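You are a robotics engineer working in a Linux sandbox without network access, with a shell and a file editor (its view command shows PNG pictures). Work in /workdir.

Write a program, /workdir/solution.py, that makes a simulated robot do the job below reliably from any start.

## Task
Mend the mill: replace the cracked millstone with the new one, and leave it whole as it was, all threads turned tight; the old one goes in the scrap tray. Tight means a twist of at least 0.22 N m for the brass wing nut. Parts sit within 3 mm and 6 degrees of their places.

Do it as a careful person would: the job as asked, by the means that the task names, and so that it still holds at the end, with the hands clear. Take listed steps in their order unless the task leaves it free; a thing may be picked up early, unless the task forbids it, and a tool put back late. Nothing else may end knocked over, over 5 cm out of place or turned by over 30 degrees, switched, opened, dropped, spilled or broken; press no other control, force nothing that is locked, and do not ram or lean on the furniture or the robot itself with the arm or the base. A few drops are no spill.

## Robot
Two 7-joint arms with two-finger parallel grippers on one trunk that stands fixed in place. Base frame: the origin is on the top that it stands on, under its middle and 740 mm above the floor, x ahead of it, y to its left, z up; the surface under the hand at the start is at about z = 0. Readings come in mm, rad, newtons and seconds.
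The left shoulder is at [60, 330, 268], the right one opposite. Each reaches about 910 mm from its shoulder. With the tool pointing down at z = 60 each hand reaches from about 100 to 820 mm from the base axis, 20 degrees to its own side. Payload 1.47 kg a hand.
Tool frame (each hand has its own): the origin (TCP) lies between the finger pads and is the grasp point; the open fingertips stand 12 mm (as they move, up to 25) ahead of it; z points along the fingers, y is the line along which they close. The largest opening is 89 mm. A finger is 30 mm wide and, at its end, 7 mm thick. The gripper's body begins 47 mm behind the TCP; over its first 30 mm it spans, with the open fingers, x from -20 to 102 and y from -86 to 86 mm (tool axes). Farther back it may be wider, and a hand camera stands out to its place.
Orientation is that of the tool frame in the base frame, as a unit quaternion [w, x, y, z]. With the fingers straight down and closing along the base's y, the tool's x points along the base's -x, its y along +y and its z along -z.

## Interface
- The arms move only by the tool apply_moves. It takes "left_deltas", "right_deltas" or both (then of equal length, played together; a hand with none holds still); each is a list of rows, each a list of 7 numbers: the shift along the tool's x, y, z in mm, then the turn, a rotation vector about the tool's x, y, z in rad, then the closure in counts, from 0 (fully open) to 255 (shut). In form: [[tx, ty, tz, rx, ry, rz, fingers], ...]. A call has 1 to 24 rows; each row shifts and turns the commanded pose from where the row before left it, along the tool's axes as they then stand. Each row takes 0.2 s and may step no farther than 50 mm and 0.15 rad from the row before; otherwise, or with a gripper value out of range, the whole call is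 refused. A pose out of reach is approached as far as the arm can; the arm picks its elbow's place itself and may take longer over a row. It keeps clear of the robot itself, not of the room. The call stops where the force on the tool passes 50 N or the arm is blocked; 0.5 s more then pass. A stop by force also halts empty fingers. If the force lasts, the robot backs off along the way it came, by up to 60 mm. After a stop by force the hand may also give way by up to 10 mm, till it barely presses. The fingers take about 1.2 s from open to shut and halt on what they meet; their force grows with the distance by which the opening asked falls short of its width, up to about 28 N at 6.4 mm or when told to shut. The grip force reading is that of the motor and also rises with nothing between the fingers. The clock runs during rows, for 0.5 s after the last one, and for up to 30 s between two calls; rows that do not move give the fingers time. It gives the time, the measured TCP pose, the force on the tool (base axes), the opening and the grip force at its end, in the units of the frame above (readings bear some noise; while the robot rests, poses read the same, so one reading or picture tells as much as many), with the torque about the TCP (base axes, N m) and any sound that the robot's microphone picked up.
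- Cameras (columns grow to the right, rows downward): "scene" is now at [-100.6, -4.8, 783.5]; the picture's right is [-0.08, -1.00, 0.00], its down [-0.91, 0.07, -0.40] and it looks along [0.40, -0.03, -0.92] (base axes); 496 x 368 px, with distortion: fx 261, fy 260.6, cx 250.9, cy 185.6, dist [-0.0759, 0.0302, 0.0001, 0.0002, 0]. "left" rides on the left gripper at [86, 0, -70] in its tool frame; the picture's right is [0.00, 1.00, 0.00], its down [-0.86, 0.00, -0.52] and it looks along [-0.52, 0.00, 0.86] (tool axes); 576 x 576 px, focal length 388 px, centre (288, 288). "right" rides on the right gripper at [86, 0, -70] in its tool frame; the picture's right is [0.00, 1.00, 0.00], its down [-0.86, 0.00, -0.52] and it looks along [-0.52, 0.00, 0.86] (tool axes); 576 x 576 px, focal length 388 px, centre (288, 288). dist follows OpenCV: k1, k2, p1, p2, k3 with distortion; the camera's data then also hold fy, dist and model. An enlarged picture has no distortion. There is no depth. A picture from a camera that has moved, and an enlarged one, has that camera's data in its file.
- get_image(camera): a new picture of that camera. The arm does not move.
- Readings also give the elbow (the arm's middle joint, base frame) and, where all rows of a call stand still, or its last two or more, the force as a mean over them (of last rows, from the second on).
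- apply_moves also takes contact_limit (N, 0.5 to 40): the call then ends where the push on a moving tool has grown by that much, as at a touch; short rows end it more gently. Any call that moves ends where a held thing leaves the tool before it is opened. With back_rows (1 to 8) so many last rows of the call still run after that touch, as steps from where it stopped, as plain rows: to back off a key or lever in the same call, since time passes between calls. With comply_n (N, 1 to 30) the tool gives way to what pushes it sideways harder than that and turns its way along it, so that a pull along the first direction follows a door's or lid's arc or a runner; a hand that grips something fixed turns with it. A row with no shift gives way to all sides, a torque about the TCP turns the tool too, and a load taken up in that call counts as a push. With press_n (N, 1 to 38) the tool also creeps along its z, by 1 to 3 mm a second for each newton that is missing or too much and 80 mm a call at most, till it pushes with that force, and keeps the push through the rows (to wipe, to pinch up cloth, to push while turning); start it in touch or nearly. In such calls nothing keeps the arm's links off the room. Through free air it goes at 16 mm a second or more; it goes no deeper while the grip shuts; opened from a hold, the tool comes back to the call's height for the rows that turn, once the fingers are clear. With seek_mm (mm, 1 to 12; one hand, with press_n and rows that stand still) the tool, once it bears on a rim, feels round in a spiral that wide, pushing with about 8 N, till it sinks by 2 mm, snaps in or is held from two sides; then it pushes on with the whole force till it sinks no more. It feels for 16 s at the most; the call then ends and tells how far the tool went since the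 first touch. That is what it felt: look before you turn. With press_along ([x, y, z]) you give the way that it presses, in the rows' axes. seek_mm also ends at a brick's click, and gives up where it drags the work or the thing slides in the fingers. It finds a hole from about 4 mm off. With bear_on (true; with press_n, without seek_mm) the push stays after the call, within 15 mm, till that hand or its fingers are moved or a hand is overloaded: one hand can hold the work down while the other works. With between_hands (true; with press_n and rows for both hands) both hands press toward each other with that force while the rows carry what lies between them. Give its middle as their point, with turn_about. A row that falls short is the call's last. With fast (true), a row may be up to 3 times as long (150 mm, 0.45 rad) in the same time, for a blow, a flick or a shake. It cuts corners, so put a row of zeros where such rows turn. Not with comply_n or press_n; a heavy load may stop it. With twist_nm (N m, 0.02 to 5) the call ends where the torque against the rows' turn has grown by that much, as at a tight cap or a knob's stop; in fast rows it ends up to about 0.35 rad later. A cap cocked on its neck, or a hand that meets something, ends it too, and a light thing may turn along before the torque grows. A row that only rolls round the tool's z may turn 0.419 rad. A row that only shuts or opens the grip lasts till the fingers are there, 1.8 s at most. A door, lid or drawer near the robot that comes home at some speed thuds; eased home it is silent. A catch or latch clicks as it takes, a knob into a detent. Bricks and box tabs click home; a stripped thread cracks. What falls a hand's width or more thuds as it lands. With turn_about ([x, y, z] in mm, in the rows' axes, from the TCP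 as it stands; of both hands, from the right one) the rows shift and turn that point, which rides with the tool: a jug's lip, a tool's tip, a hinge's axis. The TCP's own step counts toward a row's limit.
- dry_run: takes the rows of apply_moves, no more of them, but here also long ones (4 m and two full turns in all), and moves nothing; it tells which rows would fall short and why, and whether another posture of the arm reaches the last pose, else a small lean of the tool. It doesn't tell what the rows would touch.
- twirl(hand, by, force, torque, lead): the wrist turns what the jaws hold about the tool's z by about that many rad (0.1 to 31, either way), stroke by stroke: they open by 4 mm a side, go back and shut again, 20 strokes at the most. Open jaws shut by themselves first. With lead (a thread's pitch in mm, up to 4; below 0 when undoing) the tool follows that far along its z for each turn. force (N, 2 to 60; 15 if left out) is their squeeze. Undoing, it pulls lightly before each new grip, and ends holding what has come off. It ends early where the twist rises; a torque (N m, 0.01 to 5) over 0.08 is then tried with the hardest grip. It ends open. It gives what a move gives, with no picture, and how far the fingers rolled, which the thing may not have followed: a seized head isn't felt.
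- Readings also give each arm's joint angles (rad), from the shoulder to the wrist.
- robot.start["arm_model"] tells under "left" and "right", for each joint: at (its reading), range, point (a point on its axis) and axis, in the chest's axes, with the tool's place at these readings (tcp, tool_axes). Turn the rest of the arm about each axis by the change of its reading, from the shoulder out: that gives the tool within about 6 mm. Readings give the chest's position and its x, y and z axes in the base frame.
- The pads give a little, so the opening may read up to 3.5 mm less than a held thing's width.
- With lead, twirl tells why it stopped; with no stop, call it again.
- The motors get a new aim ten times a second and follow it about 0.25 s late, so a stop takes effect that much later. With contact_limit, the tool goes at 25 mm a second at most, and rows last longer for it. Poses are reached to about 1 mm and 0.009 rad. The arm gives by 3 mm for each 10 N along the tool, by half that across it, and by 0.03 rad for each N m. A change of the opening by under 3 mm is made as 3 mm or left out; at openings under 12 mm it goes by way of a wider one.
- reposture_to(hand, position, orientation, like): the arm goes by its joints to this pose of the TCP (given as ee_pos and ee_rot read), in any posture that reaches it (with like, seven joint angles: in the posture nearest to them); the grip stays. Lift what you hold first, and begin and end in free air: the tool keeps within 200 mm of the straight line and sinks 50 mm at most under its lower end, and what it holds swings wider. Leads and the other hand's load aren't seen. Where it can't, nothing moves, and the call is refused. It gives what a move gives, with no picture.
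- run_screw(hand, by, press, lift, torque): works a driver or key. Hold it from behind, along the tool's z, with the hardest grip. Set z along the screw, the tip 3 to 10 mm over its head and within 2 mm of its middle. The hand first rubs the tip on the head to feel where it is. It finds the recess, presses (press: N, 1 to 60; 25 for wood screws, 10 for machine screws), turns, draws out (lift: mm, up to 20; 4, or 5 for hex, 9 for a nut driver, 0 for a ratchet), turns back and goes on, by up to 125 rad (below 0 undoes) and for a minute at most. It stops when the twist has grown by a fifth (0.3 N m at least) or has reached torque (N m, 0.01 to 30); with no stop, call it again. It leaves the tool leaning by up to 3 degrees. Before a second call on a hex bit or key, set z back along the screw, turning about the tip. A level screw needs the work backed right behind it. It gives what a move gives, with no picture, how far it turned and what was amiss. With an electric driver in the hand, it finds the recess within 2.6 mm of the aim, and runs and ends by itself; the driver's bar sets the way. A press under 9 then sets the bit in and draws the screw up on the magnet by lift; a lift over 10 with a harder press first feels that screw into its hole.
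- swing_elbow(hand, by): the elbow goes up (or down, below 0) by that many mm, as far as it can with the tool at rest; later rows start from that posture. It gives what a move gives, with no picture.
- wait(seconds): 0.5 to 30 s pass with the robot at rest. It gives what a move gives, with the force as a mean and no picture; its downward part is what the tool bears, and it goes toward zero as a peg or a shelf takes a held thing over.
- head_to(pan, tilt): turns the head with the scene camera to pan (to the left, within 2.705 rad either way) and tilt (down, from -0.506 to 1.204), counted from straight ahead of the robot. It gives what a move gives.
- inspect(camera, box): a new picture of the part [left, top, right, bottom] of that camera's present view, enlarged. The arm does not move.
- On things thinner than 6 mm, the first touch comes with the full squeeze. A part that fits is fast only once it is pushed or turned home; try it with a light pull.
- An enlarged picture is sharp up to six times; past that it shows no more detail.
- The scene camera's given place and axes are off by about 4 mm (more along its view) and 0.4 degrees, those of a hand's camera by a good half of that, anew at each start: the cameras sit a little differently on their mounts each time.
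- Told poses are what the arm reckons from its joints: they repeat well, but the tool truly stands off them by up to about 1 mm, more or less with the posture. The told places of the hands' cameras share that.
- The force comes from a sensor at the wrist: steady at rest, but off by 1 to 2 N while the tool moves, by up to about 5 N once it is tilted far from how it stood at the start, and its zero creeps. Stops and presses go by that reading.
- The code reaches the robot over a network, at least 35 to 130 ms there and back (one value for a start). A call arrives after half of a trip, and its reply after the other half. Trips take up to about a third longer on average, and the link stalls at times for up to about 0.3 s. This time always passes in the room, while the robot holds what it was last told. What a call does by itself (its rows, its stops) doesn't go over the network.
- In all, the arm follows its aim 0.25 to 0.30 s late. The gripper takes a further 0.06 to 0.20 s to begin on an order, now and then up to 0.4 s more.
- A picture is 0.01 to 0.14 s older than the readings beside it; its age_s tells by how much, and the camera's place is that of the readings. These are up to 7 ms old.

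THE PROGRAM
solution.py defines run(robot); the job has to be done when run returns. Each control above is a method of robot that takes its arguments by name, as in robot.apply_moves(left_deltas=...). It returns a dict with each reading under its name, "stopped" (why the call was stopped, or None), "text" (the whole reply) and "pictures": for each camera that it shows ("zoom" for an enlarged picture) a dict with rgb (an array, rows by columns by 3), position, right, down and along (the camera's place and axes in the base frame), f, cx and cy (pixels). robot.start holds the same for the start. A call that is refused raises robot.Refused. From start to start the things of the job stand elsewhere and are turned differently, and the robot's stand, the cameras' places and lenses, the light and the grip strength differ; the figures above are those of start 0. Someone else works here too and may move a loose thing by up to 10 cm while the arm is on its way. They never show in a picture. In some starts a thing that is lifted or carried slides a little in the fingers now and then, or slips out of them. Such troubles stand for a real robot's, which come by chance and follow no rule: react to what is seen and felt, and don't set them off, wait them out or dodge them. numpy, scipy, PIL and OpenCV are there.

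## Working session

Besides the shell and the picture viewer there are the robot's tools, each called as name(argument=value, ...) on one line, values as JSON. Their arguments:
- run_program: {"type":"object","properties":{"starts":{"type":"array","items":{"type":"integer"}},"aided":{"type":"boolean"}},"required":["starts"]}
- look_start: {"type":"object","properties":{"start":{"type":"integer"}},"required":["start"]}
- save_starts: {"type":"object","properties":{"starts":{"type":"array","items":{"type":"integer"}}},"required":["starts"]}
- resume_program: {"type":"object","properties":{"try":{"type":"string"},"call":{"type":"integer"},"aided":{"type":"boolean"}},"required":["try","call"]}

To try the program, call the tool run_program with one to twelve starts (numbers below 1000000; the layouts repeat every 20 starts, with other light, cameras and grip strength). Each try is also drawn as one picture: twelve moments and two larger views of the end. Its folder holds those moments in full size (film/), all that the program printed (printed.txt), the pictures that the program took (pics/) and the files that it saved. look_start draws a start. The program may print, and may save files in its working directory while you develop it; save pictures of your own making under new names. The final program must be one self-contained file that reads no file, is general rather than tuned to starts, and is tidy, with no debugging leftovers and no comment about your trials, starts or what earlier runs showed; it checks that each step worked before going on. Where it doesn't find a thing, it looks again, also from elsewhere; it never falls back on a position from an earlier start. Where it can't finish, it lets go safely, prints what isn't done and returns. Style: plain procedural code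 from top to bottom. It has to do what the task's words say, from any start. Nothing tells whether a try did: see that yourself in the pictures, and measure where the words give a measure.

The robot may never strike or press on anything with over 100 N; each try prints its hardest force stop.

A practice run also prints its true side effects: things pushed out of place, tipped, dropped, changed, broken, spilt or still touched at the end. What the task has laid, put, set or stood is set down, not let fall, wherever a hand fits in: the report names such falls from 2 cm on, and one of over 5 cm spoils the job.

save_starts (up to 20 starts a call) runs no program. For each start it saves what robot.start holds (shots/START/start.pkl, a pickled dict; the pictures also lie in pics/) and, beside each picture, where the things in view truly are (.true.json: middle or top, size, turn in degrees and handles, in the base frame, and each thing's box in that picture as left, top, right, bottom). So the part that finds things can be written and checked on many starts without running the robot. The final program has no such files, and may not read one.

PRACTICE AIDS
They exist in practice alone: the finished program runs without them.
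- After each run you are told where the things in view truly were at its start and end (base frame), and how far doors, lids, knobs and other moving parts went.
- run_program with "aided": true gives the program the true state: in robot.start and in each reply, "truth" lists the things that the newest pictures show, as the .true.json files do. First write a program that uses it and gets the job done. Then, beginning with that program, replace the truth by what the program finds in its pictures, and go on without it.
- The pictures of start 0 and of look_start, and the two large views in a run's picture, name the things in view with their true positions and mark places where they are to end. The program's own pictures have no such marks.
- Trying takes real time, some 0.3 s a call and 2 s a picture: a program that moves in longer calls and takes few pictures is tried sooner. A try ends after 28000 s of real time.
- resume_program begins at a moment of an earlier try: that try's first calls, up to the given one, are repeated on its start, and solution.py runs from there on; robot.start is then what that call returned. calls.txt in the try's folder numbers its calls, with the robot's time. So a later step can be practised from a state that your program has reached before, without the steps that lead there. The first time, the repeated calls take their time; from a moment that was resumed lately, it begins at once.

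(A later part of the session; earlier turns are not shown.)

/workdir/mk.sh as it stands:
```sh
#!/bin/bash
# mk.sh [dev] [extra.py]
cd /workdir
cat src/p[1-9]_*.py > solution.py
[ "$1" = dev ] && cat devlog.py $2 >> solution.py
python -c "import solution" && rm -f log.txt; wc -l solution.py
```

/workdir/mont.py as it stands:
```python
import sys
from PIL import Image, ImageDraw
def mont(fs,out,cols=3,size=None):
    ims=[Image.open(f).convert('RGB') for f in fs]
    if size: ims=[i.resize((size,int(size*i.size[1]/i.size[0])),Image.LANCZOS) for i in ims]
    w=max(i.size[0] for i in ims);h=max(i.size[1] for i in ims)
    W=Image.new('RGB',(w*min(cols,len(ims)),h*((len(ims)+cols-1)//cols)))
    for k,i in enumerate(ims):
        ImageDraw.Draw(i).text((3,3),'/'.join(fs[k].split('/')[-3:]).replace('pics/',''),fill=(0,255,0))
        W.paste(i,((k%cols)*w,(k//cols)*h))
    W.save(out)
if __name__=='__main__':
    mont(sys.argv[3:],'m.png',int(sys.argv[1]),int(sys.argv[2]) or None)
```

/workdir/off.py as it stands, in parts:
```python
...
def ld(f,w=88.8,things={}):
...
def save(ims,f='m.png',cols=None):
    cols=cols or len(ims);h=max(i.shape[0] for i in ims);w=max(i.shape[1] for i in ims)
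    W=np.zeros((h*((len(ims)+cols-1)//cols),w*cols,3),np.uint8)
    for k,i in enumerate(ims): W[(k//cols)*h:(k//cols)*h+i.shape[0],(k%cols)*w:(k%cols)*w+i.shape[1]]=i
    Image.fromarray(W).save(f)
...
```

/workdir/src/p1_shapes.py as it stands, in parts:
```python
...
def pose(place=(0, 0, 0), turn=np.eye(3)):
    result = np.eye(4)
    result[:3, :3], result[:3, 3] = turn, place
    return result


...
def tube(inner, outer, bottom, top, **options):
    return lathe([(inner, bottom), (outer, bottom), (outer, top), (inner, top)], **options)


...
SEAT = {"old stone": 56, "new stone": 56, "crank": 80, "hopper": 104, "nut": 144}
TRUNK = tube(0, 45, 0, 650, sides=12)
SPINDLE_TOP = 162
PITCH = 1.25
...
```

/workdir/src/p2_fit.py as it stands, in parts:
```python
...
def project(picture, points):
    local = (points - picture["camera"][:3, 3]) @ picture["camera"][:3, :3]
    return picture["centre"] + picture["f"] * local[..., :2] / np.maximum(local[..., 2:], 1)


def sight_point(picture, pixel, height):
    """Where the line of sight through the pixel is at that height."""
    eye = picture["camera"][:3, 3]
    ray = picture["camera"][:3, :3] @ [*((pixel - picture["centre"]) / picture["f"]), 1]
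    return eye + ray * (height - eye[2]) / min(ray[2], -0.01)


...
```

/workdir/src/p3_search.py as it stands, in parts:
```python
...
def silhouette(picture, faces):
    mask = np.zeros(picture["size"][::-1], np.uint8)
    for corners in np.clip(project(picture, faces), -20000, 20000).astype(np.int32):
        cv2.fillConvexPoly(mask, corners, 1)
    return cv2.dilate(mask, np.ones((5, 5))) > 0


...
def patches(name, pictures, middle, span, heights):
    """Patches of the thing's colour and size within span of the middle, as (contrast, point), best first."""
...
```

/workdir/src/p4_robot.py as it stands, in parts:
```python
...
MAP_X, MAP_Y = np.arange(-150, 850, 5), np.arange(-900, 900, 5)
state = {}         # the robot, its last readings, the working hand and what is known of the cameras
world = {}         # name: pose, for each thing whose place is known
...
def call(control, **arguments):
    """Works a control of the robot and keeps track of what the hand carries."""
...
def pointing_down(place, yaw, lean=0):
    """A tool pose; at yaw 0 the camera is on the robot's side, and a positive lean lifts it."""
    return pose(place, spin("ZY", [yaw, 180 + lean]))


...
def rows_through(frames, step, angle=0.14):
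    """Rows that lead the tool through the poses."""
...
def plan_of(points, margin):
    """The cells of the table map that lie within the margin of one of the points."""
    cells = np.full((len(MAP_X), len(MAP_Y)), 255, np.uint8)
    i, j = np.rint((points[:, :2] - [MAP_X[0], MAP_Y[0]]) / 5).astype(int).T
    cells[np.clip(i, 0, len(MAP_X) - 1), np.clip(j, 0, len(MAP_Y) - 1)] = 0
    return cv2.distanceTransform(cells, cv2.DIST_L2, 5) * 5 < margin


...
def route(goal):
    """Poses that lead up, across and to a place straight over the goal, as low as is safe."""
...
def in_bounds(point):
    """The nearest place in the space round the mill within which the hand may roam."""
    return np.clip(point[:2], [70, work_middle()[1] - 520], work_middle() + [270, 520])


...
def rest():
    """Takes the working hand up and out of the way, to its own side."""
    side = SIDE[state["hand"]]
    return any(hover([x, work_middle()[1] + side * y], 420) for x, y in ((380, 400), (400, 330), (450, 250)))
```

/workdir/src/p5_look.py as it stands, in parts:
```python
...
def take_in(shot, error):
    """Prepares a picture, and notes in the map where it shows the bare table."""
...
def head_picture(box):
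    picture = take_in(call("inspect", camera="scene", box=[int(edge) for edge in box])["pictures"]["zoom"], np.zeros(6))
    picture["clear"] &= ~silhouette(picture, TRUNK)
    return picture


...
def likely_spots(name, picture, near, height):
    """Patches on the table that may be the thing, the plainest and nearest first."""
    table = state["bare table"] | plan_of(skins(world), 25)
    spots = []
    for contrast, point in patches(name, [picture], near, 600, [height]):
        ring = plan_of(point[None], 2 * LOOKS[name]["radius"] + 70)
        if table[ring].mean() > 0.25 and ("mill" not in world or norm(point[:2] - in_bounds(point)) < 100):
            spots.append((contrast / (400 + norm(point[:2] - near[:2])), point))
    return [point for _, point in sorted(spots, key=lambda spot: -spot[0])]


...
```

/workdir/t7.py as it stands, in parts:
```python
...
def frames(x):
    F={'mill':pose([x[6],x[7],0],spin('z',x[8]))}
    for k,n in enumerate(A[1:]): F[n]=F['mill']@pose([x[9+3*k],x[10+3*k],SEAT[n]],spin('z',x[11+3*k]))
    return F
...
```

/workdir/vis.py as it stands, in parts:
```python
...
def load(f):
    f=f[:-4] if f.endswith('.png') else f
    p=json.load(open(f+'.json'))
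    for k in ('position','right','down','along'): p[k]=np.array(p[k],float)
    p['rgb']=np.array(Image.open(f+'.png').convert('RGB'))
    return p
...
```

```bash
cd /workdir && cat runs/015_start2/log.txt | cut -c1-170; grep -v "dry_run" runs/015_start0/log.txt | cut -c1-170 | head -150
```

```text
    1 #2       text: inspect ['0.95 times; it has an f, cx and cy of its own']
    8 #5    at [ 0.2  0.  -0.2] tool (380.2 -400.0 419.8) yaw -192.4 wr -6 w 88.7 F [-0.1, 0.0, 0.1] Tz -0.01
   10 #7       text: inspect ['0.95 times; it has an f, cx and cy of its own']
   17 #10    at [-0.6  0.1 -0.4] tool (379.4 400.1 419.6) yaw -167.7 wr 0 w 88.7 F [-0.1, -0.5, -0.6] Tz 0.00
   19 #12       text: inspect ['0.95 times; it has an f, cx and cy of its own']
   21 #14    at [-0.1  0.2 -0.4] tool (379.9 400.2 419.6) yaw -167.3 wr 1 w 88.7 F [-0.1, -0.1, -0.2] Tz 0.00
   22 #16       text: inspect ['0.95 times; it has an f, cx and cy of its own']
   24 #18    at [ 0.2  0.2 -0.2] tool (380.2 -399.8 419.8) yaw -192.3 wr -6 w 88.7 F [-0.2, 0.1, 0.1] Tz -0.01
    1 #2       text: inspect ['0.95 times; it has an f, cx and cy of its own']
    8 #5    at [-0.3  0.2  1.3] tool (379.7 -399.8 421.3) yaw -192.3 wr 1 w 88.8 F [0.1, 0.0, 0.2] Tz 0.01
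   10 #7       text: inspect ['0.95 times; it has an f, cx and cy of its own']
   10 #8       text: inspect ['2.72 times; it has an f, cx and cy of its own']
   10 #8    conv mill 1 (281.4 53.4 0.0) yaw -0.2 tilt 0.0 a 0.58 k 0.35 True 
   12 #10    at [0.4 0.1 0.4] tool (380.4 -346.5 420.4) yaw -183.1 wr 4 w 88.8 F [0.0, -0.1, 0.0] Tz 0.00
   19 #13    at [ 0.4 -0.4 -1.1] tool (380.4 453.0 418.9) yaw -158.8 wr 9 w 88.8 F [0.2, 0.0, 0.1] Tz -0.01
   21 #15       text: inspect ['0.95 times; it has an f, cx and cy of its own']
   21 #16       text: inspect ['3.61 times; it has an f, cx and cy of its own']
   21 #16    conv tray 1 (251.3 261.4 0.0) yaw 89.3 tilt 0.0 a 0.42 k 0.89 True err [ 1.3 -8.6 -0. ] true yaw 0 tilt 0
   21 #17       text: inspect ['5.50 times; it has an f, cx and cy of its own']
   21 #17    conv new stone 1 (127.9 -199.1 0.0) yaw 28.6 tilt 0.0 a 0.63 k 0.85 True err [-2.1 -5.1 -0. ] true yaw 269 tilt 0
   23 #19       text: inspect ['0.95 times; it has an f, cx and cy of its own']
   25 #21       text: inspect ['0.95 times; it has an f, cx and cy of its own']
   29 #23    at [-0.8  0.5 -0.2] tool (280.6 53.9 229.8) yaw -101.4 wr 114 w 88.8 F [0.4, 0.2, 0.1] Tz 0.00
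   33 #26    at [ 0.1  0.1 -0.3] tool (281.5 103.5 289.7) yaw -180.6 wr 36 w 88.8 F [0.2, 0.3, -0.2] Tz -0.01
   37 #29    at [0.1 0.5 0.1] tool (281.5 53.9 215.1) yaw 83.5 wr -47 w 88.8 F [0.8, -0.2, -0.2] Tz 0.00
   41 #32    at [ 0.5  0.3 -0.7] tool (281.9 53.7 269.3) yaw -1.1 wr -127 w 88.8 F [0.4, 0.1, 0.1] Tz -0.01
   41 #33 CAL left [1.2 3.4 0.5] [-0.2 -0.  -0.4] (279.3 61.1 0.0) yaw 0.4 tilt 0.0 ['0.74', '0.68', '0.74', '0.74']
   41 #33    conv crank 4 (279.4 61.1 80.0) yaw 0.4 tilt 0.0 a 0.61 k 0.35 True err [-0.6  0.8  0. ] true yaw 0 tilt 0
   41 #33    conv nut 4 (279.2 61.1 144.0) yaw 0.7 tilt 0.0 a 0.66 k 0.42 True err [-0.8  1.1  0.5] true yaw 0 tilt 0
   48 #35    at [-0.4  0.5  0. ] tool (278.8 61.6 246.0) yaw -269.4 wr -41 w 52.0 F [0.7, 0.2, 0.2] Tz 0.00
   48 #36    conv nut 1 (279.6 61.1 143.6) yaw -0.5 tilt 0.3 a 0.63 k 0.41 True err [-0.4  1.1  0.1] true yaw 0 tilt 0
   50 #37    at [-0.1 -0.1  0.5] tool (279.6 60.7 216.1) yaw 89.6 wr -41 w 52.0 F [0.6, 0.2, 0.0] Tz 0.00
   52 #38    feel [279.6  61.  170.6] 7  tool (279.5 61.2 170.6) yaw 89.6 wr -42 w 52.0 F [0.5, 0.6, 0.1] Tz 0.00
   52 #39    conv nut 1 (278.8 61.7 144.1) yaw 0.9 tilt 0.4 a 0.74 k 0.54 True err [-1.1  1.7  0.6] true yaw 0 tilt 0
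   53 #40    feel [279.   61.6 171.1] 7  tool (279.5 61.4 171.5) yaw -269.4 wr -41 w 52.0 F [0.3, 0.2, 0.3] Tz 0.00
   55 #41    closed nut tool (280.1 61.2 172.0) yaw -269.4 wr -41 w 16.8 F [3.6, -0.2, -0.3] Tz -0.01
   62 #45    at [ 0.2 -0.3  0.3] tool (279.5 60.8 171.9) yaw 56.7 wr -73 w 52.0 F [0.5, 0.3, -0.1] Tz -0.01
   64 #46    closed nut tool (280.2 60.8 172.1) yaw 57.1 wr -73 w 16.1 F [3.3, -1.1, -0.3] Tz 0.01
   71 #50    at [-0.1 -0.3 -0.2] tool (279.2 60.8 172.1) yaw 54.3 wr -75 w 52.0 F [0.7, -0.1, -0.4] Tz -0.01
   73 #51    closed nut tool (279.9 60.3 172.3) yaw 54.3 wr -75 w 16.1 F [2.1, -2.0, -0.2] Tz 0.02
   80 #55    at [-0.1 -0.   0.2] tool (279.2 61.1 173.1) yaw 54.5 wr -75 w 52.0 F [0.6, 0.2, -0.1] Tz 0.00
   82 #56    closed nut tool (280.2 60.5 173.5) yaw 54.6 wr -75 w 16.1 F [3.0, -2.1, -0.1] Tz 0.00
   89 #60    at [-0.4  0.8  0.1] tool (278.9 61.9 173.6) yaw 54.5 wr -75 w 52.0 F [0.7, 0.0, 0.1] Tz 0.00
   91 #61    closed nut tool (280.3 60.9 174.3) yaw 54.6 wr -75 w 16.1 F [3.8, -2.6, 0.3] Tz 0.01
   98 #65    at [-0.1  0.1  0.5] tool (279.2 61.2 174.6) yaw 54.8 wr -75 w 52.0 F [0.5, 0.1, 0.0] Tz 0.00
  100 #66    closed nut tool (280.3 60.4 174.9) yaw 54.8 wr -75 w 16.1 F [2.6, -1.9, -0.2] Tz 0.01
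  108 #70    at [0.7 0.9 0.1] tool (280.0 62.0 174.9) yaw 55.0 wr -75 w 52.0 F [0.6, 0.1, 0.0] Tz 0.00
  110 #71    closed nut tool (280.7 61.5 175.3) yaw 54.5 wr -75 w 16.1 F [2.7, -1.6, 0.0] Tz 0.00
  117 #75    at [-0.3  0.5  0. ] tool (279.0 61.6 175.4) yaw 54.6 wr -75 w 52.0 F [0.4, -0.1, -0.6] Tz -0.01
  119 #76    closed nut tool (280.2 60.5 175.9) yaw 54.7 wr -75 w 16.1 F [3.2, -2.7, -0.3] Tz 0.00
  126 #80    at [-0.1 -0.   0.2] tool (279.2 61.1 176.2) yaw 54.6 wr -75 w 52.0 F [0.4, -0.2, -0.1] Tz 0.00
  128 #81    closed nut tool (280.1 60.7 176.8) yaw 54.6 wr -75 w 16.1 F [3.0, -1.9, -0.3] Tz 0.01
  136 #85    at [ 0.6 -0.4  0.3] tool (279.9 60.7 176.9) yaw 55.0 wr -75 w 52.0 F [0.2, 0.1, 0.1] Tz 0.01
  138 #86    closed nut tool (280.3 60.5 177.0) yaw 55.0 wr -75 w 16.1 F [0.8, -1.3, -0.2] Tz -0.01
  141 #88    feel [279.4  59.8 182.5] 8 hit tool (279.4 59.8 177.5) yaw -124.7 wr 95 w 16.1 F [0.8, -0.9, 0.3] Tz 0.04
  146 #91    at [ 0.1 -0.5  0.2] tool (279.4 60.6 177.5) yaw 54.9 wr -75 w 52.0 F [0.5, 0.0, 0.1] Tz 0.00
  148 #92    closed nut tool (279.7 60.3 177.9) yaw 54.9 wr -75 w 16.1 F [3.0, -1.5, 0.2] Tz 0.00
  152 #94    feel [279.7  60.  183.7] 8 hit tool (279.6 60.0 178.7) yaw -124.9 wr 95 w 16.1 F [3.3, -2.3, -0.3] Tz -0.03
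  157 #97    at [-0.1  0.1 -0.5] tool (279.2 61.2 177.4) yaw 55.2 wr -75 w 52.0 F [0.8, 0.0, 0.1] Tz 0.01
  159 #98    closed nut tool (280.1 60.4 177.8) yaw 55.2 wr -75 w 16.1 F [2.8, -1.7, -0.2] Tz -0.02
  162 #100    feel [279.8  60.1 183.2] 8 hit tool (279.8 60.1 178.2) yaw -124.7 wr 95 w 16.1 F [3.0, -2.4, 0.2] Tz -0.03
  167 #103    at [ 0.6 -0.4  0.3] tool (279.9 60.7 178.8) yaw 55.5 wr -75 w 52.0 F [0.6, -0.2, 0.1] Tz 0.00
  169 #104    closed nut tool (279.9 60.6 178.2) yaw 55.5 wr -75 w 16.1 F [2.0, -0.8, 0.1] Tz 0.00
  173 #106    feel [279.4  60.4 183.5] 8  tool (279.5 60.4 183.7) yaw -124.7 wr 95 w 16.1 F [0.5, 0.1, -0.5] Tz 0.00
  174 #107    at [-0.2 -0.3  0. ] tool (279.3 60.1 196.4) yaw -124.7 wr 95 w 16.1 F [0.3, -0.2, -0.7] Tz 0.00
  174 #107 TAKEN nut left
  178 #109    at [ 0.2  0.6 -0.7] tool (410.3 239.9 85.7) yaw -124.8 wr 68 w 16.1 F [0.2, -0.1, -0.2] Tz 0.00
  178 #110    conv nut 1 (409.0 240.4 58.6) yaw 124.7 tilt 1.0 a 0.76 k 0.67 True err [-0.8  0.4 -0.9] true yaw 125 tilt 0
  178 #110    load nut [-0.3 -1.4 27.1] 1.0 -69.5
  180 #111    at [-0.6  0.  -0.1] tool (409.5 239.3 52.0) yaw -124.8 wr 70 w 16.1 F [0.2, -0.3, -0.3] Tz 0.00
  182 #112    feel [410.1 239.3  23.1] 3 hit tool (410.1 238.5 26.8) yaw -124.8 wr 72 w 16.1 F [0.1, 0.0, 0.5] Tz 0.00
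  186 #114    at [-1.   0.6 -0.1] tool (409.1 239.1 96.7) yaw -124.8 wr 69 w 52.0 F [0.3, 0.0, 0.0] Tz 0.00
  186 #115    conv nut 1 (409.3 239.9 -0.3) yaw 124.8 tilt 0.0 a 0.67 k 0.70 True err [-0.7  0.9 -0.8] true yaw 125 tilt 0
  186 #115    conv nut 1 (409.3 239.9 -0.3) yaw 124.8 tilt 0.0 a 0.67 k 0.70 True err [-0.7  0.9 -0.8] true yaw 125 tilt 0
  186 #115 LETGO nut
  191 #117    at [ 1.1 -0.4 -0.3] tool (280.4 60.7 219.7) yaw -233.4 wr -8 w 79.2 F [0.4, 0.1, 0.1] Tz 0.00
  191 #118    conv hopper 1 (279.3 60.9 104.3) yaw 0.4 tilt 0.2 a 0.76 k 0.97 True err [-0.8  0.9  0.3] true yaw 0 tilt 0
  192 #119    at [-0.1  0.3  0.3] tool (278.8 61.2 190.6) yaw -233.4 wr -8 w 79.2 F [0.5, -0.1, 0.1] Tz 0.00
  194 #120    feel [279.1  60.9 145.3] 7  tool (279.1 60.7 145.2) yaw -233.4 wr -7 w 79.2 F [0.0, -0.4, 0.2] Tz 0.00
  194 #121    conv hopper 1 (279.3 61.0 104.1) yaw 2.1 tilt 0.1 a 0.79 k 0.90 True err [-0.7  1.   0.1] true yaw 0 tilt 0
  196 #122    feel [279.2  61.  145.1] 7  tool (279.1 60.8 145.3) yaw -234.0 wr -8 w 79.2 F [-0.1, -0.8, 0.3] Tz 0.00
  197 #123    closed hopper tool (278.9 61.0 145.5) yaw -234.0 wr -8 w 53.2 F [0.3, -0.2, 0.3] Tz 0.01
  200 #124    at [0.9 0.1 0.1] tool (279.8 61.1 211.5) yaw -234.0 wr -9 w 53.2 F [0.6, -0.1, -0.8] Tz 0.00
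  200 #124 TAKEN hopper left
  204 #126    at [-0.1 -0.7 -1. ] tool (529.6 239.3 100.4) yaw -234.0 wr -44 w 53.2 F [0.4, -0.3, -0.9] Tz 0.01
  204 #127    conv hopper 1 (529.2 239.1 58.7) yaw 0.5 tilt 0.3 a 0.72 k 0.87 True err [-0.7  1.  -0.3] true yaw 0 tilt 0
  204 #127    load hopper [ 0.   0.4 41.7] 0.3 -54.5
  206 #128    at [-0.1 -0.9  0.5] tool (529.6 239.1 67.2) yaw -234.0 wr -44 w 53.2 F [0.5, -0.6, -0.7] Tz 0.01
  208 #129    feel [529.7 240.   37.7] 3 hit tool (529.1 240.3 41.4) yaw -234.0 wr -45 w 53.2 F [0.5, 0.1, 0.1] Tz 0.01
  212 #131    at [0.6 0.2 0.1] tool (529.7 240.5 111.5) yaw -234.0 wr -44 w 79.6 F [0.4, -0.1, 0.0] Tz 0.00
  212 #132    conv hopper 1 (529.1 240.0 -0.3) yaw -0.6 tilt 0.0 a 0.76 k 0.92 True err [-0.9  1.  -0.3] true yaw 0 tilt 0
  212 #132    conv hopper 1 (529.1 240.0 -0.3) yaw -0.6 tilt 0.0 a 0.76 k 0.92 True err [-0.9  1.  -0.3] true yaw 0 tilt 0
  212 #132 LETGO hopper
  216 #134    at [-0.9  1.   1.2] tool (278.5 62.1 199.4) yaw -239.7 wr -15 w 49.6 F [0.5, -0.3, -0.2] Tz 0.01
  216 #135    conv old stone 1 (279.1 61.2 56.1) yaw 0.4 tilt 0.4 a 0.74 k 0.72 True err [-0.8  1.1  0. ] true yaw 0 tilt 0
  217 #136    at [0.5 0.3 0.2] tool (280.0 60.9 165.2) yaw -239.7 wr -15 w 49.6 F [0.3, 0.1, 0.2] Tz 0.01
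  220 #137    feel [279.3  60.9 120. ] 7  tool (278.8 60.8 119.8) yaw -239.7 wr -14 w 49.6 F [0.4, -0.3, -0.1] Tz 0.01
  220 #138    conv old stone 1 (279.3 61.0 56.1) yaw -0.3 tilt 0.3 a 0.83 k 0.80 True err [-0.7  0.9  0.1] true yaw 0 tilt 0
  221 #139    feel [279.4  60.8 120.1] 7  tool (279.5 59.9 119.9) yaw -239.7 wr -13 w 49.6 F [0.3, -0.3, -0.1] Tz 0.01
  222 #140    closed old stone tool (279.7 60.0 120.0) yaw -239.7 wr -13 w 28.1 F [0.9, -0.1, 0.2] Tz 0.02
  226 #141    at [0.  1.9 1.1] tool (279.7 61.9 235.0) yaw -239.7 wr -15 w 28.1 F [0.3, -0.2, -6.3] Tz 0.00
  226 #141 TAKEN old stone left
  230 #143    at [ 0.3 -1.7 -0.7] tool (251.9 259.0 123.2) yaw -239.8 wr -37 w 28.1 F [0.1, -0.6, -6.5] Tz 0.01
  230 #144    conv old stone 1 (251.3 259.8 58.6) yaw 0.5 tilt 0.3 a 0.83 k 0.85 True err [-0.8  0.8 -0.4] true yaw 0 tilt 0
  230 #144    conv crank 1 (251.6 259.8 83.5) yaw 0.5 tilt 0.4 a 0.71 k 0.44 True err [-0.5  0.7  0.5] true yaw 0 tilt 0
  230 #144    load old stone [-0.8  0.5 64.6] 0.4 -60.4
  230 #144    load crank [-0.8  0.1 39.7] 0.6 -60.3
  230 #144    conv tray 1 (249.1 273.4 0.0) yaw 0.3 tilt 0.0 a 0.41 k 0.64 True err [-0.9  3.4 -0. ] true yaw 0 tilt 0
  230 #144    conv tray 1 (249.1 273.4 0.0) yaw 0.3 tilt 0.0 a 0.41 k 0.64 True err [-0.9  3.4 -0. ] true yaw 0 tilt 0
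  232 #145    at [-0.1  0.6 -0.3] tool (249.5 273.3 93.3) yaw -239.8 wr -40 w 28.1 F [0.8, -0.1, -6.5] Tz 0.00
  234 #146    feel [249.6 272.7  64.6] 5 hit tool (250.8 273.2 68.3) yaw -239.8 wr -30 w 28.1 F [0.5, 0.2, -5.9] Tz 0.00
  237 #148    at [-0.6  0.1  0. ] tool (249.8 273.2 138.2) yaw -239.8 wr -30 w 49.6 F [0.2, -0.4, 0.2] Tz 0.00
  237 #149    conv old stone 1 (250.1 273.8 3.7) yaw 0.6 tilt 0.0 a 0.79 k 0.74 True err [-0.9  0.8 -0.3] true yaw 0 tilt 0
  237 #149    conv old stone 1 (250.1 273.8 3.7) yaw 0.6 tilt 0.0 a 0.79 k 0.74 True err [-0.9  0.8 -0.3] true yaw 0 tilt 0
  237 #149    conv crank 1 (250.3 273.7 28.6) yaw 0.5 tilt 0.0 a 0.69 k 0.60 True err [-0.7  1.4  0.6] true yaw 0 tilt 0
  237 #149    conv crank 1 (250.3 273.7 28.6) yaw 0.5 tilt 0.0 a 0.69 k 0.60 True err [-0.7  1.4  0.6] true yaw 0 tilt 0
  237 #149 LETGO old stone
  242 #157    at [-1.   0.8  0.9] tool (379.0 461.9 420.9) yaw -157.6 wr 10 w 49.6 F [0.6, -0.4, 0.0] Tz 0.00
  250 #160    at [ 0.3 -0.1  0. ] tool (279.6 61.0 230.0) yaw 10.7 wr 131 w 88.8 F [0.2, -0.5, -0.1] Tz 0.00
  253 #163    at [-0.4 -0.1 -0.1] tool (278.9 111.0 289.9) yaw -71.3 wr 44 w 88.8 F [0.3, -0.4, -0.1] Tz 0.00
  257 #166    at [-0.   0.2 -0.2] tool (279.3 61.3 214.8) yaw -164.4 wr -44 w 88.8 F [0.1, -0.1, -0.2] Tz 0.00
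  261 #169    at [-0.1 -0.1  0.3] tool (279.2 61.0 270.3) yaw -249.4 wr -128 w 88.8 F [0.2, -0.3, -0.3] Tz 0.00
  261 #170 CAL right [-0.9  1.9 -6.8] [ 0.1 -0.2  0.1] (279.6 58.6 0.0) yaw 0.0 tilt 0.0 ['0.67', '0.62', '0.71', '0.68']
  261 #176    !! take Mishap neither hand can get at the new stone tool (279.2 61.0 270.3) yaw -249.4 wr -128 w 88.8 F [0.2, -0.3, -0.3] Tz 0.00
  266 #178 RECOVER
  270 #180    at [0.9 0.2 0.2] tool (128.8 -198.9 330.2) yaw -207.4 wr -79 w 88.8 F [0.4, -0.2, -0.2] Tz 0.00
  273 #183    at [-0.  -0.5  0.3] tool (131.9 -195.6 177.7) yaw -218.1 wr -91 w 88.8 F [0.1, -0.2, -0.3] Tz 0.00
  277 #186    at [ 0.1 -0.1  0.2] tool (132.0 -195.2 177.6) yaw -118.2 wr -16 w 88.8 F [0.1, -0.2, -0.3] Tz 0.00
  282 #189    at [ 0.2 -0.2  0.1] tool (132.1 -195.3 177.5) yaw -17.9 wr 101 w 88.8 F [0.0, -0.1, -0.4] Tz 0.00
  282 #190    conv new stone 3 (129.3 -195.1 -0.1) yaw 29.5 tilt 0.0 a 0.69 k 0.85 True err [-0.7 -1.1 -0.1] true yaw 269 tilt 0
  282 #190 EXAMINE new stone [ 131.9 -195.1   47.4] True
  290 #193    at [-0.5  0.7  0.3] tool (379.5 -340.7 420.3) yaw -182.1 wr 5 w 88.8 F [-0.1, -0.3, -0.2] Tz 0.00
  292 #201    at [-0.2 -0.2 -0.4] tool (379.8 458.4 419.6) yaw -158.1 wr 10 w 49.6 F [0.4, 0.0, 0.2] Tz 0.01
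  292 #207    !! take Mishap neither hand can get at the new stone tool (379.6 -340.7 420.3) yaw -182.1 wr 5 w 88.8 F [0.0, -0.4, -0.2] Tz 0.00
  296 #209 RECOVER
  300 #211    at [0.6 0.2 0.1] tool (129.9 -194.9 330.1) yaw -207.2 wr -37 w 88.8 F [-0.1, -0.4, 0.0] Tz 0.01
  303 #214    at [ 0.3  1.1 -0.1] tool (133.6 -194.0 177.3) yaw -218.3 wr -90 w 88.8 F [0.0, -0.3, -0.1] Tz 0.01
  308 #217    at [-0.3 -0.4 -0.1] tool (133.0 -195.5 177.3) yaw -118.6 wr -15 w 88.8 F [0.0, -0.1, -0.2] Tz 0.00
  313 #220    at [-0.2 -0.5 -0.2] tool (133.1 -195.6 177.2) yaw -18.4 wr 99 w 88.8 F [0.2, -0.2, -0.2] Tz 0.01
  313 #221    conv new stone 3 (129.3 -195.2 0.2) yaw 30.1 tilt 0.0 a 0.69 k 0.80 True err [-0.7 -1.2  0.2] true yaw 269 tilt 0
  313 #221 EXAMINE new stone [ 133.3 -195.1   47.4] True
  321 #224    at [-1.5 -0.4  0. ] tool (378.5 -341.8 420.0) yaw -182.1 wr 6 w 88.8 F [-0.1, -0.1, -0.1] Tz 0.01
  323 #232    at [-0.1  0.1  0.8] tool (379.9 458.7 420.8) yaw -158.1 wr 10 w 49.6 F [0.5, -0.4, 0.0] Tz 0.01
  323 #238    !! take Mishap neither hand can get at the new stone tool (378.5 -341.7 420.0) yaw -182.1 wr 6 w 88.8 F [-0.1, -0.1, -0.2] Tz 0.01
  327 #240 RECOVER
  330 #242    at [ 0.4  0.7 -0.1] tool (129.7 -194.5 329.9) yaw -207.4 wr -36 w 88.8 F [0.0, -0.2, -0.2] Tz 0.01
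  334 #245    at [ 0.4 -0.8 -0.1] tool (133.7 -196.0 177.3) yaw -218.5 wr -89 w 88.8 F [0.0, -0.3, -0.2] Tz 0.01
  338 #248    at [-0.3  0.3 -0.2] tool (133.0 -194.9 177.2) yaw -118.3 wr -14 w 88.8 F [-0.1, -0.3, -0.1] Tz 0.01
  343 #251    at [-0.1  0.8 -0. ] tool (133.2 -194.4 177.4) yaw -18.6 wr 96 w 88.8 F [-0.1, 0.0, -0.1] Tz 0.01
  343 #252    conv new stone 3 (129.3 -195.1 0.2) yaw 29.5 tilt 0.0 a 0.69 k 0.82 True err [-0.7 -1.1  0.2] true yaw 269 tilt 0
  343 #252 EXAMINE new stone [ 133.3 -195.2   47.4] True
  351 #255    at [-1.   0.1  0.5] tool (379.0 -341.3 420.5) yaw -182.2 wr 4 w 88.8 F [-0.1, -0.1, -0.2] Tz 0.01
  353 #263    at [ 0.2 -0.3 -0.6] tool (380.2 458.3 419.4) yaw -158.1 wr 10 w 49.6 F [0.9, -0.2, 0.4] Tz 0.01
  353 #269    !! take Mishap neither hand can get at the new stone tool (379.0 -341.3 420.5) yaw -182.1 wr 4 w 88.8 F [-0.1, -0.2, -0.2] Tz 0.01
  357 #271 RECOVER
  360 #273    at [-0.5  0.4 -0.7] tool (128.8 -194.7 329.3) yaw -207.3 wr -36 w 88.8 F [-0.2, -0.1, -0.2] Tz 0.01
  364 #276    at [ 1.1 -0.5 -0.2] tool (134.4 -195.6 177.2) yaw -218.4 wr -90 w 88.8 F [-0.1, -0.2, -0.3] Tz 0.02
  368 #279    at [-0.3  0.2  0.8] tool (133.0 -194.9 178.2) yaw -118.5 wr -15 w 88.8 F [0.0, -0.2, -0.2] Tz 0.01
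```

View /workdir/runs/015_start0/film.png

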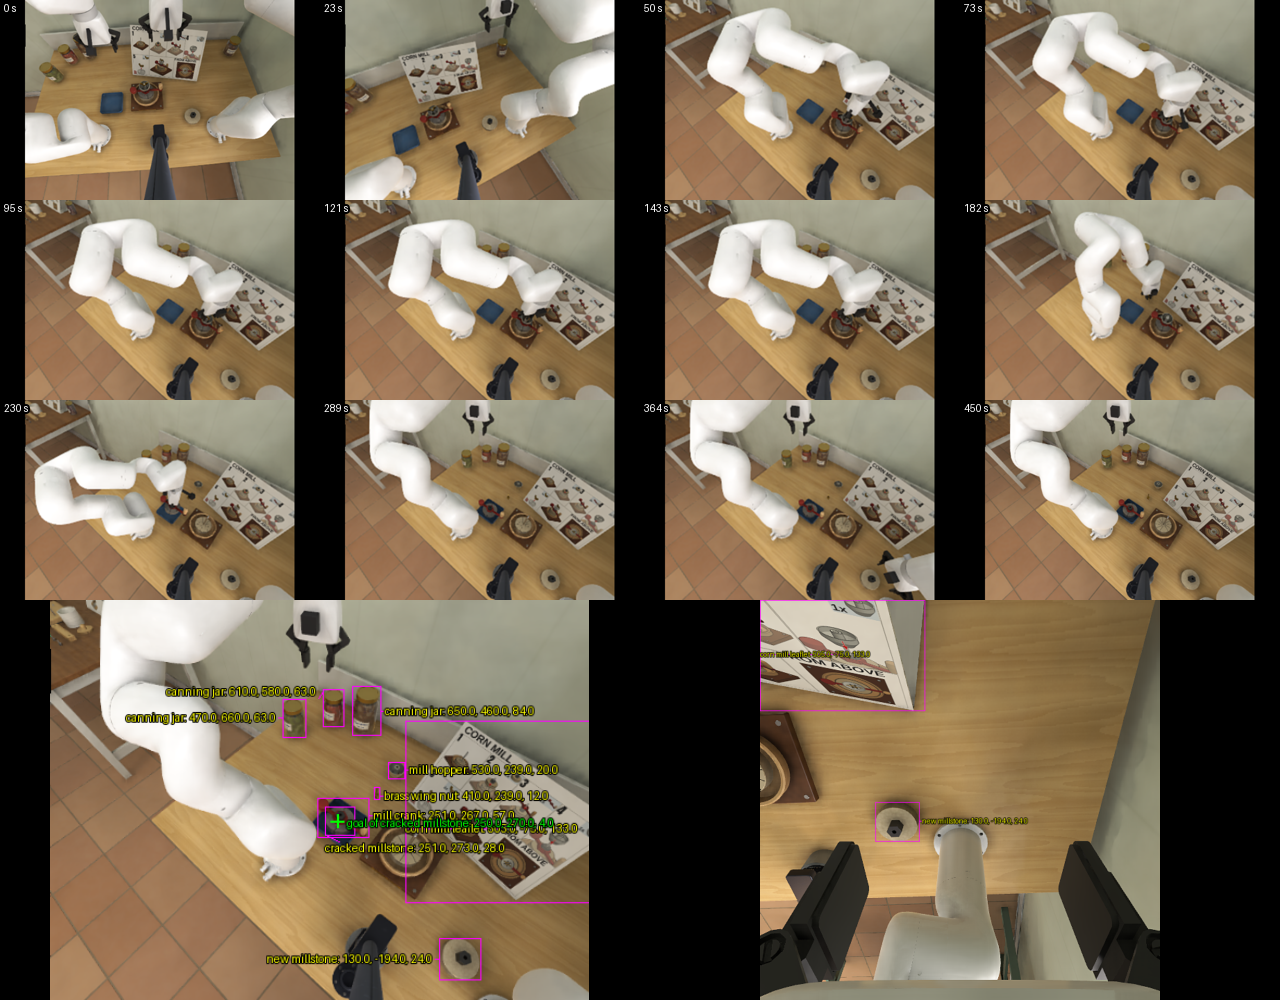

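```bash
cd /workdir && grep "dry_run" runs/015_start0/log.txt | cut -c1-420 | head -14; ls runs/015_start2/pics; python mont.py 2 600 runs/015_start2/pics/*zoom.png
```

```text
000_left.json
000_left.png
000_right.json
000_right.png
000_scene.json
000_scene.png
002_zoom.json
002_zoom.png
008_zoom.json
008_zoom.png
014_zoom.json
014_zoom.png
019_zoom.json
019_zoom.png
```

View /workdir/m.png

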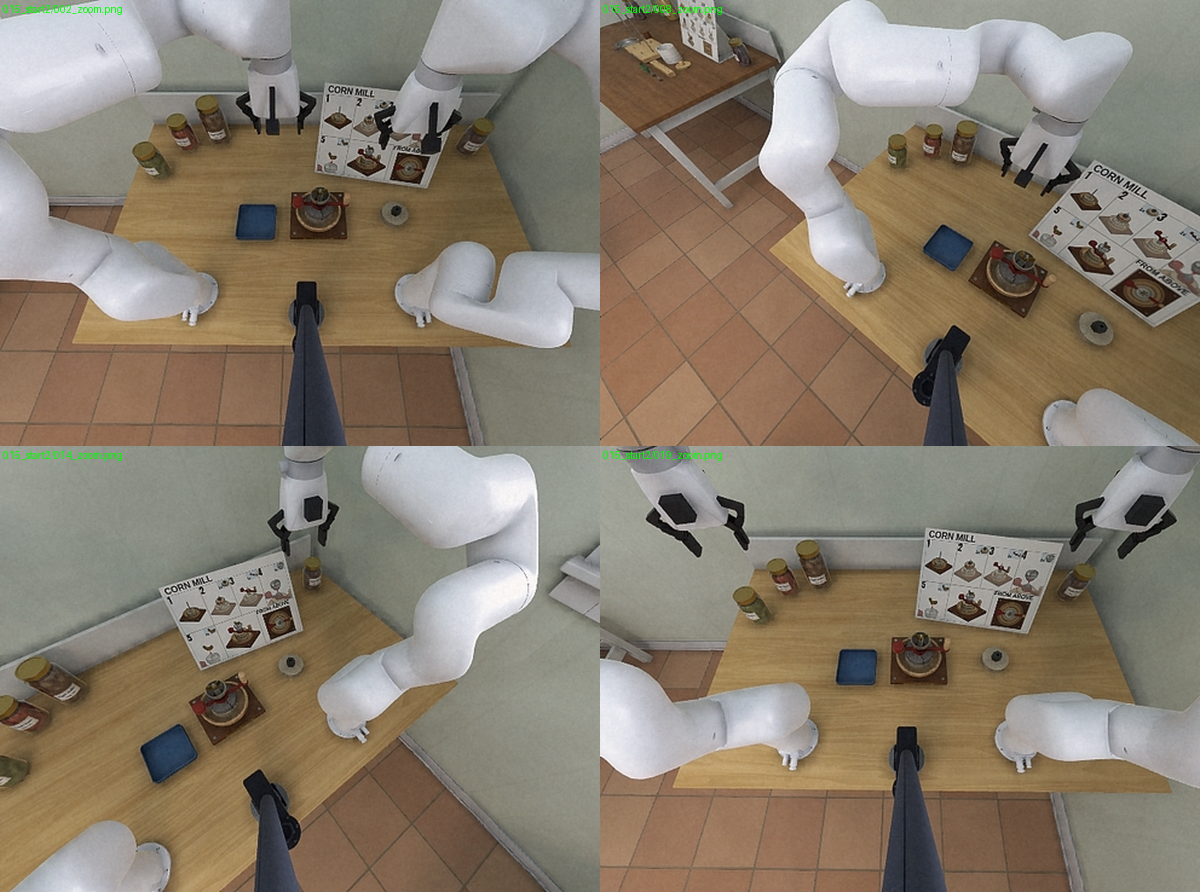

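```bash
cd /workdir && cat > t10.py <<'E'
from off import *
ims=[]
for f in ('runs/015_start2/pics/002_zoom','runs/015_start2/pics/008_zoom','runs/015_start0/pics/002_zoom'):
    p=ld(f,None)
    for n,z in (('crank',95),('tray',15),('new stone',47)):
        print(n,[(round(float(c),2),q[:2].round().tolist()) for c,q in patches(n,[p],np.array([300,0]),550,[z])[:7]])
    ims+=[p['rgb']]+[np.repeat(p[k][...,None],3,2).astype(np.uint8)*255 for k in ('wood','red')]
    r,g,b=cv2.split(np.log(cv2.GaussianBlur(p['rgb'], (0, 0), 0.8).astype(np.float32) + 8))
    u,v=project(p,np.array([200,50,0])).astype(int);print(g[v,u],(r-g)[v,u],(g-b)[v,u])
    wooden = (g > 4.2) & (abs(r - g - 0.22) < 0.14) & (abs(g - b - 0.5) < 0.3)
    print([np.median(t[wooden]) for t in (g,r-g,g-b)])
save(ims,'m.png',3)
E
python t10.py
```

```text
crank [(0.18, [324.0, 12.0])]
tray [(0.56, [302.0, 165.0])]
new stone [(0.57, [326.0, -306.0]), (0.47, [738.0, 22.0]), (0.45, [638.0, -306.0]), (0.44, [378.0, -74.0]), (0.43, [314.0, -74.0]), (0.41, [754.0, 206.0]), (0.4, [730.0, 310.0])]
4.744932 0.20382786 0.38822317
[np.float32(4.7095304), np.float32(0.20453167), np.float32(0.33986807)]
crank [(0.16, [335.0, 24.0])]
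tray [(0.55, [302.0, 165.0])]
new stone [(0.56, [334.0, -310.0]), (0.48, [742.0, 306.0]), (0.46, [746.0, 166.0]), (0.44, [750.0, -10.0]), (0.43, [710.0, 86.0]), (0.42, [322.0, -74.0]), (0.41, [334.0, -14.0])]
4.8202815 0.19035387 0.37763023
[np.float32(4.75359), np.float32(0.22476816), np.float32(0.26888943)]
crank [(0.19, [279.0, 114.0])]
tray [(0.56, [238.0, 262.0])]
new stone [(0.54, [126.0, -198.0]), (0.5, [446.0, -42.0]), (0.45, [638.0, 246.0]), (0.44, [722.0, -2.0]), (0.41, [722.0, -206.0]), (0.41, [770.0, -218.0]), (0.4, [314.0, 62.0])]
3.8066626 0.44183254 0.43936682
[np.float32(4.7184987), np.float32(0.2649536), np.float32(0.4492674)]
```

View /workdir/m.png

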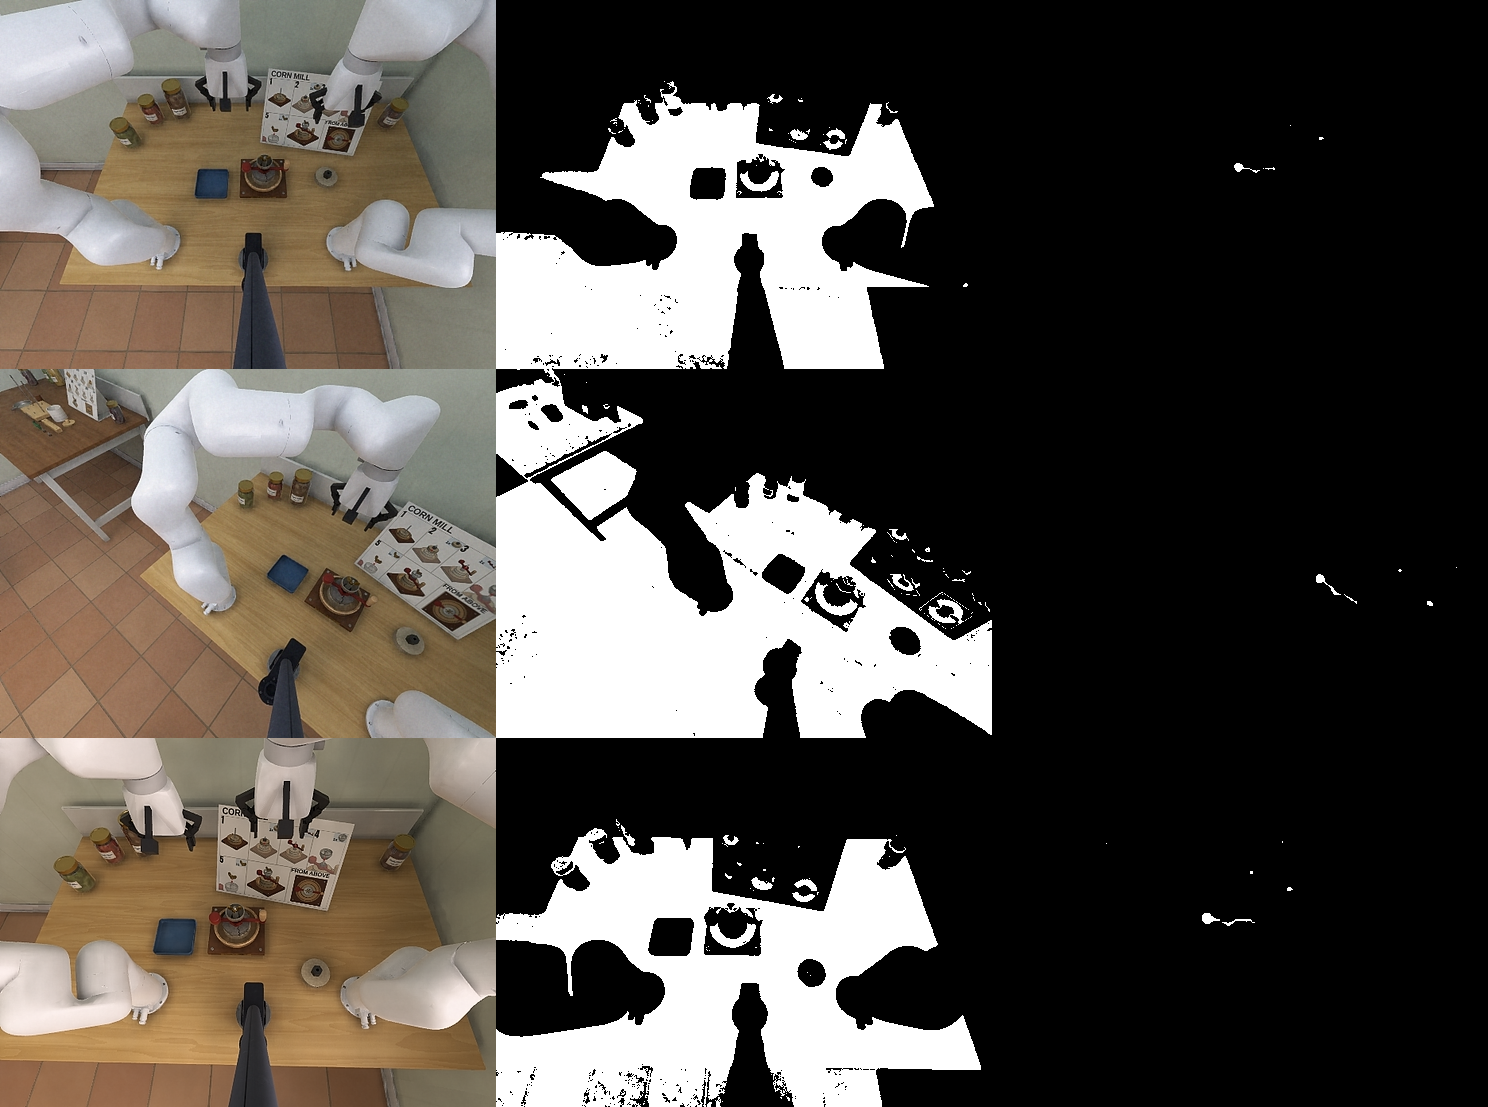

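```bash
cd /workdir && python - <<'E'
def sub(f,a,b):
    s=open(f).read(); assert s.count(a)==1,(f,a,s.count(a)); open(f,'w').write(s.replace(a,b))
sub('src/p1_shapes.py','TRUNK = tube(0, 45, 0, 650, sides=12)\n','')
sub('src/p5_look.py','''    picture = take_in(call("inspect", camera="scene", box=[int(edge) for edge in box])["pictures"]["zoom"], np.zeros(6))
    picture["clear"] &= ~silhouette(picture, TRUNK)
    return picture
''','''    return take_in(call("inspect", camera="scene", box=[int(edge) for edge in box])["pictures"]["zoom"], np.zeros(6))
''')
sub('src/p5_look.py','''        if table[ring].mean() > 0.25 and ("mill" not in world or norm(point[:2] - in_bounds(point)) < 100):''',
'''        if table[ring].mean() > 0.25 and norm(point[:2]) > 100 and norm(point[:2] - in_bounds(point)) < 100:''')
sub('src/p2_fit.py','''def sight_point(picture, pixel, height):
    """Where the line of sight through the pixel is at that height."""
    eye = picture["camera"][:3, 3]
    ray = picture["camera"][:3, :3] @ [*((pixel - picture["centre"]) / picture["f"]), 1]
    return eye + ray * (height - eye[2]) / min(ray[2], -0.01)
''','''def on_ground(picture, pixels):
    """Where the lines of sight through the pixels meet the level of the table."""
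    eye = picture["camera"][:3, 3]
    rays = np.c_[(pixels - picture["centre"]) / picture["f"], np.ones(len(pixels))] @ picture["camera"][:3, :3].T
    return eye - rays * eye[2] / np.minimum(rays[:, 2:], -0.01)
''')
sub('src/p3_search.py','''    wooden = (g > 4.2) & (abs(r - g - 0.22) < 0.14) & (abs(g - b - 0.5) < 0.3)
    light, red, yellow = (tint - np.median(tint[wooden] if wooden.any() else tint) for tint in (g, r - g, g - b))
''','''    rows, columns = np.nonzero((g > 4.2) & (abs(r - g - 0.22) < 0.14) & (abs(g - b - 0.5) < 0.3))
    x, y, _ = on_ground(picture, np.c_[columns, rows]).T
    ahead = (x > 0) & (abs(y) < 600)
    table = (rows[ahead], columns[ahead]) if ahead.sum() > 200 else ...
    light, red, yellow = (tint - np.median(tint[table]) for tint in (g, r - g, g - b))
''')
sub('src/p4_robot.py','cv2.DIST_L2, 5) * 5 < margin','cv2.DIST_L2, 5) < margin / 5')
E
grep -n sight_point src/*.py
python - <<'E'
import json,glob,numpy as np
for s in range(20):
    f=glob.glob(f'/workdir/shots/{s}/pics/*scene.true.json')[0]
    d={x['name']:x for x in json.load(open(f))['things'] if 'centre' in x}
    m=d['mill hopper']['centre'];n=d['new millstone'];l=d.get('corn mill leaflet',{})
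    c=np.array(n['centre'][:2])
    print(s,m[:2],c,round(n['yaw']+90)%60,'dR %.0f dL %.0f'%(np.linalg.norm(c-[60,-330]),np.linalg.norm(c-[60,330])),'leaflet',np.round(np.array(l['centre'])-[m[0],m[1],0]),l['yaw'],l.get('size'))
E
cat > x_reach.py <<'E'
def run(robot):
    import re
    state.update({"robot": robot, "readings": robot.start, "hand": "left", "closure": {"left": 0, "right": 0},"camera error": {}, "bare table": np.ones((len(MAP_X), len(MAP_Y)), bool)})
    world['mill']=pose([280,60,0])
    for state['hand'] in ('right','left'): rest()
    for hand in ('left','right'):
        state['hand']=hand
        for p in ((130,-194),(150,-230),(180,-200)):
          for lean in (0,20,-20):
            o='';seen=set()
            for yaw in range(0,360,15):
                g=pointing_down([*p,57],yaw,lean);frames=route(g)+[g]
                picks = np.unique(np.r_[np.linspace(0, len(frames) - 1, 12).astype(int), max(len(frames) - 2, 0)])
                rows = [[*row, 0] for row in np.array(rows_through([frames[i] for i in picks], 2000, 3)).tolist()]
                t=robot.dry_run(**{hand+'_deltas':rows})['text']
                ok='every row is in reach' in t
                o+='%4d'%yaw if ok else '   .'
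                if not ok and lean==0 and p==(130,-194) and yaw%60==30: print(yaw,len(rows),t[:700],file=_LOG)
            print(hand,p,lean,o,file=_LOG,flush=True)
E
./mk.sh dev x_reach.py
```

```text
0 [280.0, 60.0] [ 130. -194.] 29 dR 153 dL 529 leaflet [ 220. -137.  133.] -101.0 [420.0, 193.0, 265.0]
1 [330.0, 10.0] [ 217. -197.] 26 dR 206 dL 550 leaflet [ 230. -314.  133.] -82.0 [420.0, 193.0, 265.0]
2 [330.0, -40.0] [ 331. -303.] 52 dR 272 dL 689 leaflet [ 247. -213.  133.] -100.0 [420.0, 193.0, 265.0]
3 [330.0, 60.0] [ 435. -110.] 51 dR 435 dL 578 leaflet [ 307. -281.  133.] -91.0 [420.0, 193.0, 265.0]
4 [330.0, 60.0] [ 120. -153.] 21 dR 187 dL 487 leaflet [ 299. -207.  133.] -90.0 [420.0, 193.0, 265.0]
5 [330.0, -90.0] [ 296. -345.] 8 dR 236 dL 715 leaflet [ 232. -312.  133.] -100.0 [420.0, 193.0, 265.0]
6 [230.0, -90.0] [  60. -151.] 26 dR 179 dL 481 leaflet [ 218. -236.  133.] -88.0 [420.0, 193.0, 265.0]
7 [330.0, 10.0] [ 345. -196.] 38 dR 315 dL 598 leaflet [ 280. -285.  133.] -105.0 [420.0, 193.0, 265.0]
8 [280.0, 60.0] [ 217. -140.] 51 dR 246 dL 496 leaflet [ 244. -111.  133.] -79.0 [420.0, 193.0, 265.0]
9 [330.0, 10.0] [  81. -127.] 20 dR 204 dL 457 leaflet [ 314. -285.  133.] -92.0 [420.0, 193.0, 265.0]
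10 [280.0, 110.0] [302. -66.] 56 dR 358 dL 464 leaflet [ 212. -254.  133.] -98.0 [420.0, 193.0, 265.0]
11 [280.0, 110.0] [391. -77.] 40 dR 417 dL 525 leaflet [ 337. -136.  133.] -90.0 [420.0, 193.0, 265.0]
12 [280.0, 10.0] [ 156. -191.] 36 dR 169 dL 530 leaflet [ 290. -256.  133.] -96.0 [420.0, 193.0, 265.0]
13 [330.0, -40.0] [ 190. -270.] 23 dR 143 dL 614 leaflet [ 206. -261.  133.] -103.0 [420.0, 193.0, 265.0]
14 [330.0, 10.0] [142. -87.] 4 dR 256 dL 425 leaflet [ 257. -242.  133.] -101.0 [420.0, 193.0, 265.0]
15 [230.0, -40.0] [ 210. -203.] 58 dR 197 dL 554 leaflet [ 276. -154.  133.] -107.0 [420.0, 193.0, 265.0]
16 [280.0, 10.0] [ 256. -226.] 21 dR 222 dL 590 leaflet [ 271. -245.  133.] -108.0 [420.0, 193.0, 265.0]
17 [280.0, 60.0] [ 341. -200.] 12 dR 310 dL 600 leaflet [ 252. -299.  133.] -90.0 [420.0, 193.0, 265.0]
18 [280.0, -40.0] [ 162. -253.] 6 dR 128 dL 592 leaflet [ 292. -210.  133.] -87.0 [420.0, 193.0, 265.0]
19 [280.0, -40.0] [ 365. -197.] 27 dR 333 dL 609 leaflet [ 290. -294.  133.] -84.0 [420.0, 193.0, 265.0]
1370 solution.py
```

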